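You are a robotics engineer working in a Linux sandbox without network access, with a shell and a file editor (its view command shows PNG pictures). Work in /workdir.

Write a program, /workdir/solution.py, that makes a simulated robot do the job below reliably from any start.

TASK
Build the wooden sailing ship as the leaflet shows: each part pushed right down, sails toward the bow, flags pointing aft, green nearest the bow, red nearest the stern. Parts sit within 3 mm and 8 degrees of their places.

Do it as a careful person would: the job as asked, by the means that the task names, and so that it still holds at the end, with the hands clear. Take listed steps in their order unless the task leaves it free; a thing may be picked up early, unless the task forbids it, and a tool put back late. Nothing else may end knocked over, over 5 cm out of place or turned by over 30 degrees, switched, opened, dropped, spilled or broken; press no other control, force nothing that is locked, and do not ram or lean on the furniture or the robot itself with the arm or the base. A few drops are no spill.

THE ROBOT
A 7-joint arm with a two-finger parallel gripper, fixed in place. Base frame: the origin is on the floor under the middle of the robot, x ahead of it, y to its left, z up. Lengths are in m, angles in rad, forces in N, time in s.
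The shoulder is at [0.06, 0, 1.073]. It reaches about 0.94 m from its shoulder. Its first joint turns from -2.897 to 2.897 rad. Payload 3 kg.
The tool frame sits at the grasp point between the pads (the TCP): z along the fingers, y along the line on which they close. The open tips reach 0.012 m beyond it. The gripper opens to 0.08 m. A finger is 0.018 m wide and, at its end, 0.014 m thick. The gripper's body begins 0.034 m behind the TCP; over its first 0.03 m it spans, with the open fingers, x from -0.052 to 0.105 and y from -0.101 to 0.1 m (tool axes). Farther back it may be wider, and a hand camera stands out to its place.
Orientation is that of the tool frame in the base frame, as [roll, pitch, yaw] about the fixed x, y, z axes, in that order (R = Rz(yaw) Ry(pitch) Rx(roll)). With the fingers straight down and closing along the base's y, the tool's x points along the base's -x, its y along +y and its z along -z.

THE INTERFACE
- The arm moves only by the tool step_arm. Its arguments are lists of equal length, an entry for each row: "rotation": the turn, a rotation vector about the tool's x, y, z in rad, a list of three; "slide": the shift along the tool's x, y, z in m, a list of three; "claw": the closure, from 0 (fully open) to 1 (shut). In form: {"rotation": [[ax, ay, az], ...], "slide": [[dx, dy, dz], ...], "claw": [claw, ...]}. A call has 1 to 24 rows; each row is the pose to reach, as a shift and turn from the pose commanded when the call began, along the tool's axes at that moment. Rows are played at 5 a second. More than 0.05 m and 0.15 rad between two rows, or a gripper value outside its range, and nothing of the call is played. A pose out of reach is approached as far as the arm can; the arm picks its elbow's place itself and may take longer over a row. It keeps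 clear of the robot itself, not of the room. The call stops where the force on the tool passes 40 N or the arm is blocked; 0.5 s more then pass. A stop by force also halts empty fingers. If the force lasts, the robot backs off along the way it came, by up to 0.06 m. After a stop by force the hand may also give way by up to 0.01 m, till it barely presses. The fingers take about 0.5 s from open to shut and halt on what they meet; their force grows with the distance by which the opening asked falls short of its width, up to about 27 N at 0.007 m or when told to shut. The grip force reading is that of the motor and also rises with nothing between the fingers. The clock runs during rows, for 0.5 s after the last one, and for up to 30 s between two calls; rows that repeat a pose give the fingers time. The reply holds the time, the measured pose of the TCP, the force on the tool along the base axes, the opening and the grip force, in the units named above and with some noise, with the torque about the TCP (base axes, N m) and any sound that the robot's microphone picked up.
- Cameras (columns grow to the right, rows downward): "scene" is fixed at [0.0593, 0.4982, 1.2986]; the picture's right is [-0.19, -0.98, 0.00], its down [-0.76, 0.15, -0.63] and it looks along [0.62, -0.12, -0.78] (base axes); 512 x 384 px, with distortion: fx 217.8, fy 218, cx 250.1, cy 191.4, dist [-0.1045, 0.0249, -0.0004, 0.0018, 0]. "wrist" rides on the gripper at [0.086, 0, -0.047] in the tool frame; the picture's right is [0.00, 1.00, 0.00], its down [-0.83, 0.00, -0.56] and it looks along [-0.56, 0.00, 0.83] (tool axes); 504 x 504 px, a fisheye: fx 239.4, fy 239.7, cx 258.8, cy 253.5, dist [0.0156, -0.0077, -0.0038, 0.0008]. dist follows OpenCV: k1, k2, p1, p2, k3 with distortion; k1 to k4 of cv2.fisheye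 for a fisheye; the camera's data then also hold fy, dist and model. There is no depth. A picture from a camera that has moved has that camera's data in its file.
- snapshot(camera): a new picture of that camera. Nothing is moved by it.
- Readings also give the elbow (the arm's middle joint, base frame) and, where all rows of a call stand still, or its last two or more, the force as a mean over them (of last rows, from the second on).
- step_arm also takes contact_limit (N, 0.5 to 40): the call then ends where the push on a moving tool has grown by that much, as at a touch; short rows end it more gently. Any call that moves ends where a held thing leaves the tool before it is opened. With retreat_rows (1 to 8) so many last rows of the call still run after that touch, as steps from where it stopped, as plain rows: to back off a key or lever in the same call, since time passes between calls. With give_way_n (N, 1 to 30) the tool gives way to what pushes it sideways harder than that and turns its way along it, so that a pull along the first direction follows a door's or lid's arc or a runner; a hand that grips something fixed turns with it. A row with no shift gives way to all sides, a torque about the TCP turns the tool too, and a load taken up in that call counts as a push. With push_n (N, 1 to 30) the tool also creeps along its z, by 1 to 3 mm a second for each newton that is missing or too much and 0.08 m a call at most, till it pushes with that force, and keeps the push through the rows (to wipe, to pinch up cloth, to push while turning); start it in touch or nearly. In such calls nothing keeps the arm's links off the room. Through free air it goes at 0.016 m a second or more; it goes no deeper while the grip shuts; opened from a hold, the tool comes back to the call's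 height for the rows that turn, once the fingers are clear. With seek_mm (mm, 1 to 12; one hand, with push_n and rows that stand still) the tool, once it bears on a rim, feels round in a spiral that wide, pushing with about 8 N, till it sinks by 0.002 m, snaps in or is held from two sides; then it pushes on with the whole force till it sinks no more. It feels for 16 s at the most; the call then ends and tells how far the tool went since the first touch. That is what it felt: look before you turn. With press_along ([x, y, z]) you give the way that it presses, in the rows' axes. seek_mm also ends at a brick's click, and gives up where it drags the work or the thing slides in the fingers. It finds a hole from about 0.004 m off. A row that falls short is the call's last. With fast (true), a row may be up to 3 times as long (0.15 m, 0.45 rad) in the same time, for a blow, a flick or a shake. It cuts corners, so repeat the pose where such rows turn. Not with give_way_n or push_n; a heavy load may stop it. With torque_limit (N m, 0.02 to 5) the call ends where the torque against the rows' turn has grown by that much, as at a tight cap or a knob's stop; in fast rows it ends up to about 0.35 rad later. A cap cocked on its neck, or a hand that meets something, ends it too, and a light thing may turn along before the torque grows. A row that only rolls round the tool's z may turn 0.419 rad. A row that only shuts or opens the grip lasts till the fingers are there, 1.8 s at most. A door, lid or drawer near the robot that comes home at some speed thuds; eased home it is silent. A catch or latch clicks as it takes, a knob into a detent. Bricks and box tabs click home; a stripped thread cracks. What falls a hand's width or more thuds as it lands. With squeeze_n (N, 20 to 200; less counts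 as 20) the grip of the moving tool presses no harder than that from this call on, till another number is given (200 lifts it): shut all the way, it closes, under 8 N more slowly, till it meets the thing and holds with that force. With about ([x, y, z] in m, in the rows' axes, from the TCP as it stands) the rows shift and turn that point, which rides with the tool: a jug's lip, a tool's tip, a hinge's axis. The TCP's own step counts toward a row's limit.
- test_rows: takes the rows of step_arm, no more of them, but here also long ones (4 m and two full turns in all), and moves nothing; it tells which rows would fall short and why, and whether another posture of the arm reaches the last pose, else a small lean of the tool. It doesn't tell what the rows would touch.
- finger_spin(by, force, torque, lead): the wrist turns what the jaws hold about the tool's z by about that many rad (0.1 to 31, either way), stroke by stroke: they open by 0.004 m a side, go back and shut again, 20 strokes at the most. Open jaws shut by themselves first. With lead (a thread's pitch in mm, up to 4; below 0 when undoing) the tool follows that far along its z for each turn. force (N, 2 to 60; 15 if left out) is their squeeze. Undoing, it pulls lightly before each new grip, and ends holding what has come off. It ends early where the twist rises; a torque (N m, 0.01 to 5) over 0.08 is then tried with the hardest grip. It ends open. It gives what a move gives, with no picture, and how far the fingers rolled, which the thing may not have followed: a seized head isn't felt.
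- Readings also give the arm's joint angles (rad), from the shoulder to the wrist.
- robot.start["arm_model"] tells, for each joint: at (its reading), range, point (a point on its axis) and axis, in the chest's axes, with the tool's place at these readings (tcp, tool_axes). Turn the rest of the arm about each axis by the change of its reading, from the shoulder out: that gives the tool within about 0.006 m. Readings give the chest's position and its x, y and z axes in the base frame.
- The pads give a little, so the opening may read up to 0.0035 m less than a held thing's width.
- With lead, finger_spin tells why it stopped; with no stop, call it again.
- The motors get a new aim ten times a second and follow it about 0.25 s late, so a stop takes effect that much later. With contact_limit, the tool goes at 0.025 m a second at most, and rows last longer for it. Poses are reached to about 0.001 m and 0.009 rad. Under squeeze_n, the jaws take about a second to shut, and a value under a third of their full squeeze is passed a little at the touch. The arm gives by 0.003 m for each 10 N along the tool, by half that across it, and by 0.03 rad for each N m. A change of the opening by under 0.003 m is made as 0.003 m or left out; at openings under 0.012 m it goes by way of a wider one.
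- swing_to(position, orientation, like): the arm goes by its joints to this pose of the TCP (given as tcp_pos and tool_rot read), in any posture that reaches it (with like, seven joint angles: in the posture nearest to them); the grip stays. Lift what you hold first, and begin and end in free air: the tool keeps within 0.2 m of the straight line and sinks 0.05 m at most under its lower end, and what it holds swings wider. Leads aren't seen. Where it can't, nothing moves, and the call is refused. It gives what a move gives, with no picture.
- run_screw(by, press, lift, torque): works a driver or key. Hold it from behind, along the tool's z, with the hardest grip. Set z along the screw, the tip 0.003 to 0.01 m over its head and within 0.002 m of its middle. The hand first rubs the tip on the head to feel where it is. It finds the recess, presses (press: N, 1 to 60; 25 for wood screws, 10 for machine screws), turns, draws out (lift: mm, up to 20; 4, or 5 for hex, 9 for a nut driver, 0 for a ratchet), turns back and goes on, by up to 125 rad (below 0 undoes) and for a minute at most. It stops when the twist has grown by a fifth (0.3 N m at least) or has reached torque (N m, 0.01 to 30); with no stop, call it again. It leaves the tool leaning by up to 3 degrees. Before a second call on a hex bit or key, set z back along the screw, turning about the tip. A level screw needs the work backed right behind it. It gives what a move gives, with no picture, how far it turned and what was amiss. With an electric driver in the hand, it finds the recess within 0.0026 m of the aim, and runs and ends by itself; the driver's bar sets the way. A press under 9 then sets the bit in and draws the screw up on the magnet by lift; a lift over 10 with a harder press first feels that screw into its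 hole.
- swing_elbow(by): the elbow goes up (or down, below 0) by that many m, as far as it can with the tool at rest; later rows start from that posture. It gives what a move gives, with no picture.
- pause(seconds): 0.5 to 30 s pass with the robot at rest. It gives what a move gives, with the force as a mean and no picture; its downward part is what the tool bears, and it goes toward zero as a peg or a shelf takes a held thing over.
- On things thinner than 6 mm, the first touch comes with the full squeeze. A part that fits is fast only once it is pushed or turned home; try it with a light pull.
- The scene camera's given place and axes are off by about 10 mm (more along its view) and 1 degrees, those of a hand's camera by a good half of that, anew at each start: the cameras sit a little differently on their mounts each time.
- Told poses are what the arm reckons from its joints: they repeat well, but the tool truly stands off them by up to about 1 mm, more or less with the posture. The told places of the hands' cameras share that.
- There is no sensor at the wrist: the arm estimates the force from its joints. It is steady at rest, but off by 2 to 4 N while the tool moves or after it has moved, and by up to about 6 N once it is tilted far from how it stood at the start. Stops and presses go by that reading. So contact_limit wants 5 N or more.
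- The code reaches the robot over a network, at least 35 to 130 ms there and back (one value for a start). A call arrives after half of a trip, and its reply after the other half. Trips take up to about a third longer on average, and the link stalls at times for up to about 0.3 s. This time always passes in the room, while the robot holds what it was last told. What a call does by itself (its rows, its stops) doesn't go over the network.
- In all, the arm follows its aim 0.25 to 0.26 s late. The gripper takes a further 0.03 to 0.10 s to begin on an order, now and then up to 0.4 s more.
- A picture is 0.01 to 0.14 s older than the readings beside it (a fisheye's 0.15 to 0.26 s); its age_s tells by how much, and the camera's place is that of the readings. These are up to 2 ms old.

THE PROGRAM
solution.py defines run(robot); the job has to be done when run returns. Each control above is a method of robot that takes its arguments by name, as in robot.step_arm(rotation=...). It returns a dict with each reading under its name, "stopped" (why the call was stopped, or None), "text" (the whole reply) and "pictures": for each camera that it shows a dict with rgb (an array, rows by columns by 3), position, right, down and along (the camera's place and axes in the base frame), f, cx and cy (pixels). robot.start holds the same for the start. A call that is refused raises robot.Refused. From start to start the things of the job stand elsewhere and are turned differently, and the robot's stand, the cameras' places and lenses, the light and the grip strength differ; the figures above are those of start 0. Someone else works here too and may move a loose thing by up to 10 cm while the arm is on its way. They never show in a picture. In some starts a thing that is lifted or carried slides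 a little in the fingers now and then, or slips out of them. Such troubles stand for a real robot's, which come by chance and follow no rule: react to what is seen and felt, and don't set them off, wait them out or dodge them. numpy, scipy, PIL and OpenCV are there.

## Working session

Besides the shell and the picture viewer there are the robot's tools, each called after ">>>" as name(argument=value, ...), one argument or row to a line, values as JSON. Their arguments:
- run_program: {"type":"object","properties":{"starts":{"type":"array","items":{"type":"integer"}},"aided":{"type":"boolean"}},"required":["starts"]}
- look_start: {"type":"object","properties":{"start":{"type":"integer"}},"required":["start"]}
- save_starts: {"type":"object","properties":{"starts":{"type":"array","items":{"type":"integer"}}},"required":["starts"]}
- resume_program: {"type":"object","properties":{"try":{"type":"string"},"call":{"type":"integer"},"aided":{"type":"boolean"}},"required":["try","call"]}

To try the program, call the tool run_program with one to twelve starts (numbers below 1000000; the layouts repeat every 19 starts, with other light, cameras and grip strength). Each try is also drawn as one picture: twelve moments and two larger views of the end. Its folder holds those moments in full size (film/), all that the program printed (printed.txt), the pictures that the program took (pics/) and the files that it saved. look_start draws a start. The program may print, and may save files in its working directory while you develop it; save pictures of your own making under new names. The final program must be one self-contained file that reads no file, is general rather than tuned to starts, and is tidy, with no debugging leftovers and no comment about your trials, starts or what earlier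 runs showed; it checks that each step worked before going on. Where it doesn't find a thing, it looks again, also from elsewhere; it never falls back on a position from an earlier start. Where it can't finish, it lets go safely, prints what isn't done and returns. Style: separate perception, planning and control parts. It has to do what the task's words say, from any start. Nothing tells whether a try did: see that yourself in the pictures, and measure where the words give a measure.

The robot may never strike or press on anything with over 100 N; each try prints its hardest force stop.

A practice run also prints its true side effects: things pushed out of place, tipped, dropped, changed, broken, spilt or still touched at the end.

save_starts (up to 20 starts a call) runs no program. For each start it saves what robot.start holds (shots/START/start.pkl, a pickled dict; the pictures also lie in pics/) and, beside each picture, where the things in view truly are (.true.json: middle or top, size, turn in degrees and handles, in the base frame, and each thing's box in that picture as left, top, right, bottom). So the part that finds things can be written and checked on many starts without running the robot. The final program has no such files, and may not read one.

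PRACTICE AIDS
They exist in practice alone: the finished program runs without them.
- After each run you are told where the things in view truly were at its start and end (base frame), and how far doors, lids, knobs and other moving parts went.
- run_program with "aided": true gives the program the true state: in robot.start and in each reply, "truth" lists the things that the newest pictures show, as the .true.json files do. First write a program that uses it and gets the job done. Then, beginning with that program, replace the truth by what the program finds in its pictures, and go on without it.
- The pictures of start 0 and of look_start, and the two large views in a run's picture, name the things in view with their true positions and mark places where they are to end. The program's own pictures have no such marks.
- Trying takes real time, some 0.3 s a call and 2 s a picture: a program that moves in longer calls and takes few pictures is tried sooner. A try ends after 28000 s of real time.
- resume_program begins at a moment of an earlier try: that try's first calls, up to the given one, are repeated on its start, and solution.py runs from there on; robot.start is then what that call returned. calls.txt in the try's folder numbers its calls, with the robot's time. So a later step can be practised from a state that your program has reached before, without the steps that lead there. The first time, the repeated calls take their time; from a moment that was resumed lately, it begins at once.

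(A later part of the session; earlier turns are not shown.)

```bash
cd /workdir && ls -la . src dev 2>/dev/null | head -100 && wc -l src/*.py
```

```text
.:
total 72
drwxr-xr-x  9 agent agent  4096 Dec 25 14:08 .
drwxr-xr-x 22 root  root   4096 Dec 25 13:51 ..
drwxr-xr-x  2 agent agent  4096 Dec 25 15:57 dev
drwxr-xr-x  2 agent agent  4096 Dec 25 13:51 pics
drwxr-xr-x 29 agent agent  4096 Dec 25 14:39 runs
drwxr-xr-x 40 agent agent  4096 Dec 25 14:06 shots
-rw-r--r--  1 agent agent 26460 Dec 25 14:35 solution.py
drwxr-xr-x  2 agent agent  4096 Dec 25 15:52 src
drwxr-xr-x  3 agent agent  4096 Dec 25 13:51 start0
drwxr-xr-x  2 agent agent  4096 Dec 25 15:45 tmp

dev:
total 124
drwxr-xr-x 2 agent agent  4096 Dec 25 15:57 .
drwxr-xr-x 9 agent agent  4096 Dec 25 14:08 ..
-rw-r--r-- 1 agent agent  1992 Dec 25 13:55 base.py
-rwxr-xr-x 1 agent agent   293 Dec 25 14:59 both.sh
-rw-r--r-- 1 agent agent  1104 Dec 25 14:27 cal.pkl
-rw-r--r-- 1 agent agent  4749 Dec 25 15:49 common.py
-rw-r--r-- 1 agent agent  3796 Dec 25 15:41 data.py
-rw-r--r-- 1 agent agent  1029 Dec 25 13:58 e1.py
-rw-r--r-- 1 agent agent  2700 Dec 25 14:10 e2.py
-rw-r--r-- 1 agent agent  1835 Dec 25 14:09 e3.py
-rw-r--r-- 1 agent agent  2170 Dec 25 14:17 e4.py
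-rw-r--r-- 1 agent agent  4788 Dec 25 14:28 e5.py
-rw-r--r-- 1 agent agent  3380 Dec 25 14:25 m2.py
-rw-r--r-- 1 agent agent  2123 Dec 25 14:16 m_hull.py
-rw-r--r-- 1 agent agent  4190 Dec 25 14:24 m_parts.py
-rw-r--r-- 1 agent agent 13138 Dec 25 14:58 room.pkl
-rw-r--r-- 1 agent agent  7280 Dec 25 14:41 sets.pkl
-rw-r--r-- 1 agent agent   472 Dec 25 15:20 show_found.py
-rw-r--r-- 1 agent agent  1277 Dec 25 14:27 t.py
-rw-r--r-- 1 agent agent  1156 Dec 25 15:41 t_find.py
-rw-r--r-- 1 agent agent  1197 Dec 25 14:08 t_kin.py
-rw-r--r-- 1 agent agent  1717 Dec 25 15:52 t_plan.py
-rw-r--r-- 1 agent agent  1870 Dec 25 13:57 view.py
-rw-r--r-- 1 agent agent  2204 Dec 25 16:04 why.py

src:
total 112
drwxr-xr-x 2 agent agent  4096 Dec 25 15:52 .
drwxr-xr-x 9 agent agent  4096 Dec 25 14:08 ..
-rw-r--r-- 1 agent agent  2254 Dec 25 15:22 a_geom.py
-rw-r--r-- 1 agent agent  6132 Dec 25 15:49 b2_parts.py
-rw-r--r-- 1 agent agent  5657 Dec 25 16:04 b3_kinds.py
-rw-r--r-- 1 agent agent  8655 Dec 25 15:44 b_shape.py
-rw-r--r-- 1 agent agent  6179 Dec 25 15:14 c_cam.py
-rw-r--r-- 1 agent agent  6195 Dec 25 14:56 d_fit.py
-rw-r--r-- 1 agent agent  7056 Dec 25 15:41 e2_room.py
-rw-r--r-- 1 agent agent 15182 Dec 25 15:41 e_find.py
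-rw-r--r-- 1 agent agent  4602 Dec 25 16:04 f_kin.py
-rw-r--r-- 1 agent agent  8421 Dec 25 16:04 g_grasp.py
-rw-r--r-- 1 agent agent 10477 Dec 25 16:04 h_plan.py
   90 src/a_geom.py
  130 src/b2_parts.py
   93 src/b3_kinds.py
  183 src/b_shape.py
  127 src/c_cam.py
  107 src/d_fit.py
  125 src/e2_room.py
  281 src/e_find.py
   86 src/f_kin.py
  159 src/g_grasp.py
  215 src/h_plan.py
 1596 total
```

```bash
cd /workdir && cat src/a_geom.py src/b_shape.py src/b2_parts.py src/b3_kinds.py
```

```text
import collections
import functools
import itertools

import cv2
import numpy as np
from scipy import ndimage
from scipy.spatial import ConvexHull, cKDTree
from scipy.spatial.transform import Rotation

# =============================================================================
# Geometry. Poses are 4 x 4 matrices, lengths are in metres.
# =============================================================================

MM = 1e-3
DEG = np.pi / 180
EX, EY, EZ = np.eye(3)
TOOL_DOWN = np.diag([-1.0, 1.0, -1.0])


def unit(v):
    v = np.asarray(v, float)
    return v / (np.linalg.norm(v, axis=-1, keepdims=True) + 1e-12)


def turn(vector):
    return Rotation.from_rotvec(vector).as_matrix()


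def turn_vector(matrix):
    return Rotation.from_matrix(matrix).as_rotvec()


def pose(rotation=None, position=(0, 0, 0)):
    T = np.eye(4)
    if rotation is not None:
        T[:3, :3] = rotation
    T[:3, 3] = position
    return T


def inverse(T):
    return pose(T[:3, :3].T, -T[:3, :3].T @ T[:3, 3])


def apply(T, points):
    return np.asarray(points) @ T[:3, :3].T + T[:3, 3]


def shifted(T, offset):
    return pose(T[:3, :3], T[:3, 3] + offset)


def nudged(T, twist, pivot=None):
    """T shifted by twist[:3] and turned by twist[3:] about pivot, all in the outer frame."""
    pivot = T[:3, 3] if pivot is None else pivot
    R = turn(twist[3:])
    return pose(R @ T[:3, :3], R @ (T[:3, 3] - pivot) + pivot + twist[:3])


def gap(A, B):
    """Distance and angle between two poses."""
    return np.linalg.norm(A[:3, 3] - B[:3, 3]), np.linalg.norm(turn_vector(A[:3, :3].T @ B[:3, :3]))


def between(A, B, share):
    spin = turn_vector(B[:3, :3] @ A[:3, :3].T)
    return nudged(A, share * np.r_[B[:3, 3] - A[:3, 3], spin])


def heading(v):
    return np.arctan2(v[1], v[0])


def level(angle):
    return np.array([np.cos(angle), np.sin(angle), 0.0])


def angle_between(a, b):
    return np.arccos(np.clip(np.sum(unit(a) * unit(b), axis=-1), -1, 1))


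def aligning(a, b):
    """The smallest rotation that takes direction a to direction b."""
    axis = np.cross(unit(a), unit(b))
    if np.linalg.norm(axis) < 1e-8:
        axis = np.cross(a, EY if abs(unit(a)[1]) < 0.9 else EX)
    return turn(unit(axis) * angle_between(a, b))


# =============================================================================
# Shapes: every thing is a union of convex solids
# =============================================================================

class Solid:
    """A convex solid, lofted through rings of corner points that are given in mm."""

    def __init__(self, rings, material, outlined=True, mark=False):
        rings = np.asarray(rings, float) * MM
        self.material, self.outlined, self.mark = material, outlined, mark
        self.corners = rings.reshape(-1, 3)
        index = np.arange(len(self.corners)).reshape(rings.shape[:2])
        following = np.roll(index, -1, 1)
        sides = np.stack([index[:-1], following[:-1], following[1:], index[1:]], -1).reshape(-1, 4)
        self.faces = [index[0], index[-1], *sides]
        normals, middles = [], []
        for face in self.faces:
            ring = self.corners[face] - self.corners[face].mean(0)
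            normal = unit(np.cross(ring, np.roll(ring, -1, 0)).sum(0) / MM ** 2)
            middles.append(self.corners[face].mean(0))
            normals.append(normal * np.sign(normal @ (middles[-1] - self.corners.mean(0))))
        self.normals = np.array(normals)
        self.offsets = np.sum(self.normals * middles, 1)

    def edges(self):
        """Both ends of each edge and the normals of its two faces."""
        faces_of = {}
        for k, face in enumerate(self.faces):
            for ends in zip(face, np.roll(face, -1)):
                faces_of.setdefault(tuple(sorted(ends)), []).append(k)
        return [(*self.corners[list(ends)], *self.normals[faces]) for ends, faces in faces_of.items()]

    def wire(self):
        """Points along all edges."""
        return np.concatenate([np.linspace(a, b, int(np.linalg.norm(b - a) / 0.01) + 2) for a, b, _, _ in self.edges()])

    def skin(self, spacing, rng):
        """Points spread over the surface, and their normals."""
        points, normals = [], []
        for face, normal in zip(self.faces, self.normals):
            first, *others = self.corners[face]
            for b, c in zip(others, others[1:]):
                count = int(np.linalg.norm(np.cross(b - first, c - first)) / 2 / spacing ** 2 + rng.random())
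                uv = (rng.random(2) + np.outer(np.arange(count), (0.7548777, 0.5698403))) % 1
                uv = np.where(uv.sum(1, keepdims=True) > 1, 1 - uv, uv)
                points.append(first + uv @ np.array([b - first, c - first]))
                normals.append(np.tile(normal, (count, 1)))
        return np.concatenate(points), np.concatenate(normals)


def rectangle(x0, x1, y0, y1, z):
    return [(x0, y0, z), (x1, y0, z), (x1, y1, z), (x0, y1, z)]


def extents(*given):
    """Pairs of ends, from pairs of ends or widths about zero."""
    return np.array([e if np.ndim(e) else (-e / 2, e / 2) for e in given], float)


def box(x, y, z, material, **options):
    (x0, x1), (y0, y1), (z0, z1) = extents(x, y, z)
    return Solid([rectangle(x0, x1, y0, y1, z0), rectangle(x0, x1, y0, y1, z1)], material, **options)


def peg(x, y, widths, heights, material, **options):
    """An upright square bar with these widths at these heights."""
    rings = [rectangle(x - w / 2, x + w / 2, y - w / 2, y + w / 2, z) for w, z in zip(widths, heights)]
    return Solid(rings, material, **options)


def rod(a, b, radius, material, end_radius=None, sides=12, **options):
    axis = unit(np.subtract(b, a))
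    u = unit(np.cross(axis, EX if abs(axis[0]) < 0.9 else EY))
    angles = np.arange(sides) * 2 * np.pi / sides
    circle = (np.outer(np.cos(angles), u) + np.outer(np.sin(angles), np.cross(axis, u))) * (1 + 1.6 / sides ** 2)
    return Solid([a + radius * circle, b + (end_radius or radius) * circle], material, **options)


def mirrored(half, z):
    """A level ring from its port half."""
    return [(x, y, z) for x, y in half] + [(x, -y, z) for x, y in half[::-1] if y > 0]


class Shape:
    """Solids with points along their edges and on their surface.

    Marks (holes, windows) are only seen and hide nothing; hems are further lines that show as edges.
    """

    def __init__(self, solids, spacing=1.5 * MM, hems=()):
        self.solids, self.spacing = solids, spacing
        bulk = [s for s in solids if not s.mark]
        self.normals = np.concatenate([s.normals for s in bulk]).astype(np.float32)
        self.offsets = np.concatenate([s.offsets for s in bulk]).astype(np.float32)
        self.firsts = np.cumsum([0] + [len(s.offsets) for s in bulk[:-1]])
        self.corners = np.concatenate([s.corners for s in bulk])
        self.outmost = self.corners[ConvexHull(self.corners).vertices]
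        self.middle, self.size = (self.corners.min(0) + self.corners.max(0)) / 2, np.ptp(self.corners, axis=0)
        self.radius = np.linalg.norm(self.corners - self.middle, axis=1).max()
        self._sample_edges(hems)
        self._sample_skin()

    def _sample_edges(self, hems):
        edges = [edge for solid in self.solids if solid.outlined for edge in solid.edges()]
        edges += [(a, b, EZ, -EZ) for hem in hems for a, b in itertools.pairwise(np.array(hem) * MM)]
        rows = []
        for a, b, left, right in edges:
            length = np.linalg.norm(b - a)
            if length > 0.8 * MM:
                count = max(1, int(length / self.spacing + 0.37))
                rows += [(a + (b - a) * (k + 0.5) / count, unit(b - a), left, right) for k in range(count)]
        rows = np.array(rows).reshape(-1, 4, 3)
        self.edge_points, self.edge_tangents, self.edge_left, self.edge_right = rows.transpose(1, 0, 2)
        self.edge_sharp = np.sum(self.edge_left * self.edge_right, 1) < 0.6

    def _sample_skin(self):
        rng = np.random.default_rng(0)
        skins = [s.skin(self.spacing, rng) for s in self.solids]
        points, normals = (np.concatenate(x) for x in zip(*skins))
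        materials = np.repeat([s.material for s in self.solids], [len(p) for p, _ in skins])
        outside = self.clearance(points + 0.1 * MM * normals) > 0
        for solid in self.solids:
            if solid.mark:
                under = (points @ solid.normals.T - solid.offsets).max(1) < 0.3 * MM
                outside &= ~under | (materials == solid.material)
        order = rng.permutation(np.flatnonzero(outside))
        self.skin_points, self.skin_normals, self.skin_materials = points[order], normals[order], materials[order]

    def rough(self):
        """Corners, edges and skin, thinned out to points about 3 mm apart."""
        points = np.concatenate([self.corners, self.edge_points, self.skin_points])
        return points[np.unique(np.round(points / (3 * MM)), axis=0, return_index=True)[1]]

    def clearance(self, points):
        """A lower bound of each point's distance to the shape; negative inside."""
        heights = self.normals @ points.astype(np.float32).T - self.offsets[:, None]
        return np.maximum.reduceat(heights, self.firsts).min(0)

    def hides(self, eye, points, grow=0.0):
        """Whether the shape, grown by so much, stands between the eye and each point."""
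        rays = eye - points
        share = np.clip(np.sum((self.middle - points) * rays, 1) / np.sum(rays * rays, 1), 0, 1)
        near = np.linalg.norm(points + share[:, None] * rays - self.middle, axis=1) < self.radius + 2 * abs(grow)
        hidden = np.zeros(len(points), bool)
        if near.any():
            start = self.normals @ points[near].astype(np.float32).T - self.offsets[:, None] - np.float32(grow)
            rate = self.normals @ rays[near].astype(np.float32).T
            rate[rate == 0] = 1e-9
            crossing = -start / rate
            enter = np.maximum.reduceat(np.where(rate < 0, crossing, 0), self.firsts)
            leave = np.minimum.reduceat(np.where(rate > 0, crossing, 1), self.firsts)
            hidden[near] = (np.maximum(enter, 0) < np.minimum(leave, 1)).any(0)
        return hidden


class Body:
    """A shape at a pose."""

    def __init__(self, shape, at):
        self.shape, self.pose = shape, at

    @property
    def middle(self):
        return apply(self.pose, self.shape.middle)

    @property
    def skin(self):
        return apply(self.pose, self.shape.skin_points)

    @property
    def lowest(self):
        return apply(self.pose, self.shape.outmost)[:, 2].min()

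    def clearance(self, points):
        return self.shape.clearance(apply(inverse(self.pose), points))

    def hides(self, eye, points, grow=0.0):
        back = inverse(self.pose)
        return self.shape.hides(apply(back, eye), apply(back, points), grow)


# =============================================================================
# The kit and the hand (mm). A part's origin is the foot of its socket or tenon, its x points to the bow.
# =============================================================================

BENCH, PINE, TEAK, CLOTH, DARK, YELLOW, RED, GREEN, GREY = range(9)
BENCH_Z = 0.74
DECK = 70
CLOTH_X = 14.5 * MM  # where a sail's cloth bears when it lies on it
MAST_X = (100, 0, -95)
RAIL = [(-191.3, 35.1), (-150, 41.4), (-95, 46.3), (-20, 48.7), (50, 47.6), (100, 42.6), (140, 33.5), (170, 20), (202, 1.5)]


def stud(x, y, foot, top, material=TEAK):
    """The kit's square peg with its bevelled end."""
    return peg(x, y, (8, 8, 5.7), (foot, top - 2, top), material)


def hole(x, width, z):
    return peg(x, 0, (width, width), (z - 0.05, z + 0.05), DARK, mark=True)


def hull_shape():
    deck = np.array(mirrored(RAIL, DECK)) * (0.995, 0.98, 1)
    plank = deck - 0.5 * EZ
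    solids = [Solid([deck * (0.85, 0.4, 0.3), deck * (0.97, 0.93, 0.65), plank], DARK, outlined=False),
              Solid([plank, deck], PINE, outlined=False),
              box((-126, 136), 86, (0, 12), DARK, outlined=False),
              box((-110, 120), 30, (12, 25), DARK, outlined=False),
              rod((165, 0, 71.5), (245.5, 0, 97.7), 4, TEAK, 2.6)]
    solids += [stud(x, y, DECK, DECK + 8) for x, y in ((-170, 0), (-138, 0), (-58, 0), (-38, 0), (52, 24), (52, -24))]
    solids += [hole(x, 8.2, DECK) for x in MAST_X]
    rail = mirrored(RAIL, DECK + 1.4)
    return Shape(solids, 3 * MM, [rail + rail[:1]])


def cabin_shape():
    return Shape([box(56, 53.6, (0, 26.6), GREY), box(59.6, 57.5, (26.6, 30), TEAK), stud(12, 0, 30, 38)], 2 * MM)


def boat_shape():
    rim = np.array(mirrored([(-29.3, 0), (-20.7, 8.5), (-9, 11.3), (9, 11.3), (20.7, 8.5), (29.3, 0)], 17))
    well = rim * (0.84, 0.72, 1)
    thwarts = [box((x - 2.1, x + 2.1), 15.4, (17, 17.4), PINE, mark=True) for x in (-11, 0, 11)]
    return Shape([Solid([rim * (0.8, 0.58, 0), rim - 1.5 * EZ, rim * (0.98, 0.95, 1)], TEAK),
                  Solid([well - 0.05 * EZ, well + 0.05 * EZ], GREY, mark=True, outlined=False), *thwarts])


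def helm_shape():
    spokes = 9.5 * np.exp(1j * np.arange(9) * np.pi / 4)
    wheel = [rod((0, a.real, 25.4 + a.imag), (0, b.real, 25.4 + b.imag), 1.2, YELLOW, sides=4, outlined=False)
             for a, b in [*itertools.pairwise(spokes), *zip(1.26 * spokes[:4], 1.26 * spokes[4:8])]]
    rim = [(0, 10.5 * np.sin(a), 25.4 + 10.5 * np.cos(a)) for a in np.linspace(-2.4, 2.4, 13)]
    return Shape([box(15.7, 15.7, (0, 13.9), DARK), *wheel], MM, [rim])


def cannon_shape():
    return Shape([box(16.2, 21.5, (0, 11.6), DARK), rod((0, 10.4, 15.7), (0, -20, 17.8), 4.1, YELLOW, 3.5)], MM)


def mast_shape(length):
    collar = length - 26
    return Shape([peg(0, 0, (5.7, 8, 8), (0, 2, 14), TEAK), rod((0, 0, 14), (0, 0, 16.5), 7.6, DARK),
                  rod((0, 0, 16.5), (0, 0, collar - 4), 5.9, TEAK), rod((0, 0, collar - 4), (0, 0, collar), 7.6, DARK),
                  stud(0, 0, collar, length)])


def topmast_shape():
    return Shape([rod((0, 0, 0), (0, 0, 17.9), 13.6, DARK, sides=16), rod((0, 0, 17.9), (0, 0, 58), 5.4, TEAK),
                  rod((0, 0, 58), (0, 0, 62), 7.4, DARK), stud(0, 0, 62, 87)])


def sail_shape(yard, head, foot, drop):
    def cloth(down, across):
        belly = (1 - across ** 2) * (20 * down - 16.8 * down ** 2)
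        return 12.1 + 11.5 * down - 5.9 * down ** 2 + belly, across * (head + down * (foot - head)), 6 - down * (6 + drop)

    solids = [box((-16.9, 7.9), 17.8, (0, 12), TEAK), hole(0, 8.8, 12), hole(0, 8.8, 0),
              rod((11, -yard, 7), (11, yard, 7), 2.95, TEAK)]
    for (top, low), (left, right) in itertools.product(((0, 0.45), (0.45, 0.98)), ((-0.98, -0.4), (-0.4, 0.4), (0.4, 0.98))):
        patch = np.array([cloth(top, left), cloth(top, right), cloth(low, right), cloth(low, left)])
        solids.append(Solid([patch - 0.4 * EX, patch + 0.4 * EX], CLOTH, outlined=False))
    side = (0.08, 0.3, 0.55, 0.8)
    hem = [cloth(d, -1) for d in side] + [cloth(1, a) for a in np.linspace(-1, 1, 7)] + [cloth(d, 1) for d in side[::-1]]
    return Shape(solids, 2 * MM, [hem])


def flag_shape(colour):
    pennant = Solid([[(-1, y, 19), (-1, y, 35.6), (-27.2, y, 27.5)] for y in (-0.4, 0.4)], colour)
    return Shape([box(14.7, 14.7, (0, 15.7), colour), rod((0, 0, 15.7), (0, 0, 35.8), 1.6, GREY, sides=8), pennant], MM)


def sail_rack_shape(seat):
    posts = [box((x - 6.8, x + 6.8), 13.6, (11, seat), PINE) for x in (-55, 0, 55)]
    pins = [peg(x, 0, (7.2, 7.2, 5.2), (seat, seat + 8, seat + 10), PINE) for x in (-55, 0, 55)]
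    return Shape([box((-80, 88), 59.5, (0, 11), PINE), *posts, *pins], 3 * MM)


def mast_rack_shape():
    return Shape([box(149.8, 49.7, (0, 21.5), PINE)], 3 * MM)


def leaflet_shape():
    """The leaflet with its stand; its origin is the middle of its foot, and it leans back along y."""
    return Shape([Solid([rectangle(-225, 225, -4, 180, 0), rectangle(-225, 225, 156, 180, 298)], GREY)], 10 * MM)


def finger_shape():
    """The finger on the tool's +y side; the face of its pad is at y = 0."""
    return Shape([box(17.8, (0, 13.6), (-8, 9.6), DARK),
                  Solid([rectangle(-9, 9, 7, 14, -6.5), rectangle(-10.5, 10.5, 15, 25.5, -23)], GREY),
                  box(21, (10, 25.5), (-36, -23), GREY)])


def palm_shape():
    """The gripper's body, its camera and the wrist's last link."""
    return Shape([Solid([rectangle(-21, 21, -102, 102, -34), rectangle(-32, 32, -104, 104, -108)], GREY),
                  box((-53, -25), 36, (-82, -45), DARK), box((74, 108), 36, (-84, -44), DARK),
                  Solid([rectangle(74, 80, -8, 8, -62), rectangle(25, 80, -8, 8, -100)], DARK),
                  rod((0, 0, -108), (0, 0, -165), 46, GREY), box(66, (-95, 98), (-152, -108), GREY)], 10 * MM)


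FINGER = finger_shape()
PALM = palm_shape()
PALM_FRONT = Shape(PALM.solids[:1], 20 * MM)


def fingers_at(tool, opening):
    return [Body(FINGER, tool @ pose(turn(EZ * side)) @ pose(None, EY * opening / 2)) for side in (0, np.pi)]




class Kind:
    """A kind of thing, of which the kit has count.

    alike: turns about its z, in degrees, after which it looks much the same.
    pinches: boxes whose faces the pads can hold, each with the axes along which they may close.
    ends: further such boxes, which do only to shift the part.
    slots: for what stays on the bench, the kinds that it holds and their places in mm.
    """

    def __init__(self, name, shape, count, alike=(), pinches=(), ends=(), slots=None):
        self.name, self.shape, self.count, self.alike = name, shape, count, alike
        self.pinches, self.ends, self.slots = pinches, ends, slots
        self.centre = np.average(shape.skin_points, 0, np.where(shape.skin_materials == CLOTH, 0.09, 1))
        firm = np.concatenate([np.minimum(s.corners, (CLOTH_X, 1, 1)) if s.material == CLOTH else s.corners
                               for s in shape.solids if not s.mark])
        self.firm = firm[ConvexHull(firm).vertices]
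        self.rests = self.resting_poses() if slots is None else [(np.eye(4), 1.0)]

    def resting_poses(self):
        """The poses in which it stays on a level top at z = 0, each with the tilt that would topple it."""
        rests = []
        for *outward, offset in ConvexHull(self.firm).equations:
            if all(T[2, :3] @ outward > -0.998 for T, _ in rests):
                T = pose(aligning(outward, -EZ), -offset * EZ)
                corners, (x, y, height) = apply(T, self.firm), apply(T, self.centre)
                support = ConvexHull(corners[corners[:, 2] < 0.7 * MM, :2], qhull_options="QJ")
                margin = -(support.equations @ (x, y, 1)).max()
                if margin > 0:
                    rests.append((shifted(T, (-x, -y, 0)), np.arctan2(margin, height)))
        return rests


QUARTERS, ROUND = (90, 180, 270), (-30, 30)
HUB = [((-16.9, 7.9), 17.8, (0, 12), "y")]
CABIN = Kind("cabin", cabin_shape(), 1, QUARTERS, [(59.6, 57.5, (19, 30), "xy"), (56, 53.6, (0, 30), "z")])
BOAT = Kind("lifeboat", boat_shape(), 1, (), [(18, 22.6, (8, 17), "y")], [(58.6, 9, (8, 17), "x")])
HELM = Kind("helm", helm_shape(), 1, (90,), [(15.7, 15.7, (0, 13.9), "xy")], [(7, 24, (19, 31), "y"), (3, 18, (20, 35), "x")])
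CANNON = Kind("cannon", cannon_shape(), 2, (180,), [(16.2, 21.5, (0, 11.6), "xy")], [(8, (-20, 10.7), (11, 21), "y"), (8, (-12, 10), (12, 19), "x")])
SHORT_MAST = Kind("short mast", mast_shape(112), 2, ROUND, [(8, 8, (86, 110), "xy")])
LONG_MAST = Kind("long mast", mast_shape(132), 1, ROUND, [(8, 8, (106, 130), "xy")])
LARGE_SAIL = Kind("large sail", sail_shape(63.8, 55, 61.8, 38.2), 3, (), HUB)
TOPMAST = Kind("topmast", topmast_shape(), 3, ROUND, [(8, 8, (62, 85), "xy")])
SMALL_SAIL = Kind("small sail", sail_shape(47.8, 40.3, 45.4, 29.3), 3, (), HUB)
FLAGS = [Kind(f"{name} flag", flag_shape(colour), 1, QUARTERS, [(14.7, 14.7, (0, 15.7), "xy")], [((-9, 2), 3.4, (21, 35), "y")])
         for name, colour in (("green", GREEN), ("yellow", YELLOW), ("red", RED))]
PARTS = [CABIN, BOAT, HELM, CANNON, SHORT_MAST, LONG_MAST, LARGE_SAIL, TOPMAST, SMALL_SAIL, *FLAGS]
SAILS = [LARGE_SAIL, SMALL_SAIL]
HULL = Kind("hull", hull_shape(), 1, slots=[])
LEAFLET = Kind("leaflet", leaflet_shape(), 1, slots=[])
RACKS = [Kind("mast rack", mast_rack_shape(), 1, slots=[(k, (x, 0, 7)) for k in (SHORT_MAST, LONG_MAST) for x in (-50, 0, 50)]),
         *(Kind(f"rack of the {k.name}s", sail_rack_shape(seat), 1, (180,), slots=[(k, (x, 0, seat)) for x in (-55, 0, 55)])
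           for k, seat in ((LARGE_SAIL, 58.9), (SMALL_SAIL, 48.9)))]
SIBLINGS = {a: b for pair in ((SHORT_MAST, LONG_MAST), SAILS, RACKS[1:]) for a, b in itertools.permutations(pair)}


class Thing(Body):
    """A thing of the kit, where it is believed to be."""

    def __init__(self, kind, at):
        super().__init__(kind.shape, at)
        self.kind, self.merit = kind, 0.0


class Seat:
    """A part's place on the hull or on the part in another seat (mm), and the turns (degrees) in which it may sit there.

    depth is the way that it slides from the first touch until it is right down.
    """

    def __init__(self, kind, where, place, turns, depth, base=None):
        self.kind, self.name, self.depth, self.base = kind, f"{kind.name} {where}".strip(), depth * MM, base
        self.place = np.multiply(place, MM) + (base.place if base else 0)
        self.poses = [pose(turn(EZ * angle * DEG), self.place) for angle in turns]


def leaflet_steps():
    """The seats in the order of the leaflet's steps; within a step the order is free."""
    any_turn, stations = (0, *QUARTERS), ("at the bow", "in the middle", "at the stern")
    cabin = Seat(CABIN, "", (-154, 0, DECK), (0,), 8)
    masts = [Seat(kind, where, (x, 0, DECK - 14), any_turn, 14)
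             for kind, where, x in zip((SHORT_MAST, LONG_MAST, SHORT_MAST), stations, MAST_X)]
    collars = [mast.kind.shape.size[2] / MM - 26 for mast in masts]
    topmasts = [Seat(TOPMAST, where, (0, 0, z + 12), any_turn, 14, mast) for where, z, mast in zip(stations, collars, masts)]
    return [[cabin],
            [Seat(BOAT, "", (-48, 0, DECK), (0, 180), 8), Seat(HELM, "", (12, 0, 30), (0, 180), 8, cabin)],
            [Seat(CANNON, "to starboard", (52, -24, DECK), (0,), 8), Seat(CANNON, "to port", (52, 24, DECK), (180,), 8)],
            masts,
            [Seat(LARGE_SAIL, where, (0, 0, z), (0,), 26, mast) for where, z, mast in zip(stations, collars, masts)],
            topmasts,
            [Seat(SMALL_SAIL, where, (0, 0, 62), (0,), 25, topmast) for where, topmast in zip(stations, topmasts)],
            [Seat(flag, "", (0, 0, 74), (0,), 13, topmast) for flag, topmast in zip(FLAGS, topmasts)]]
```

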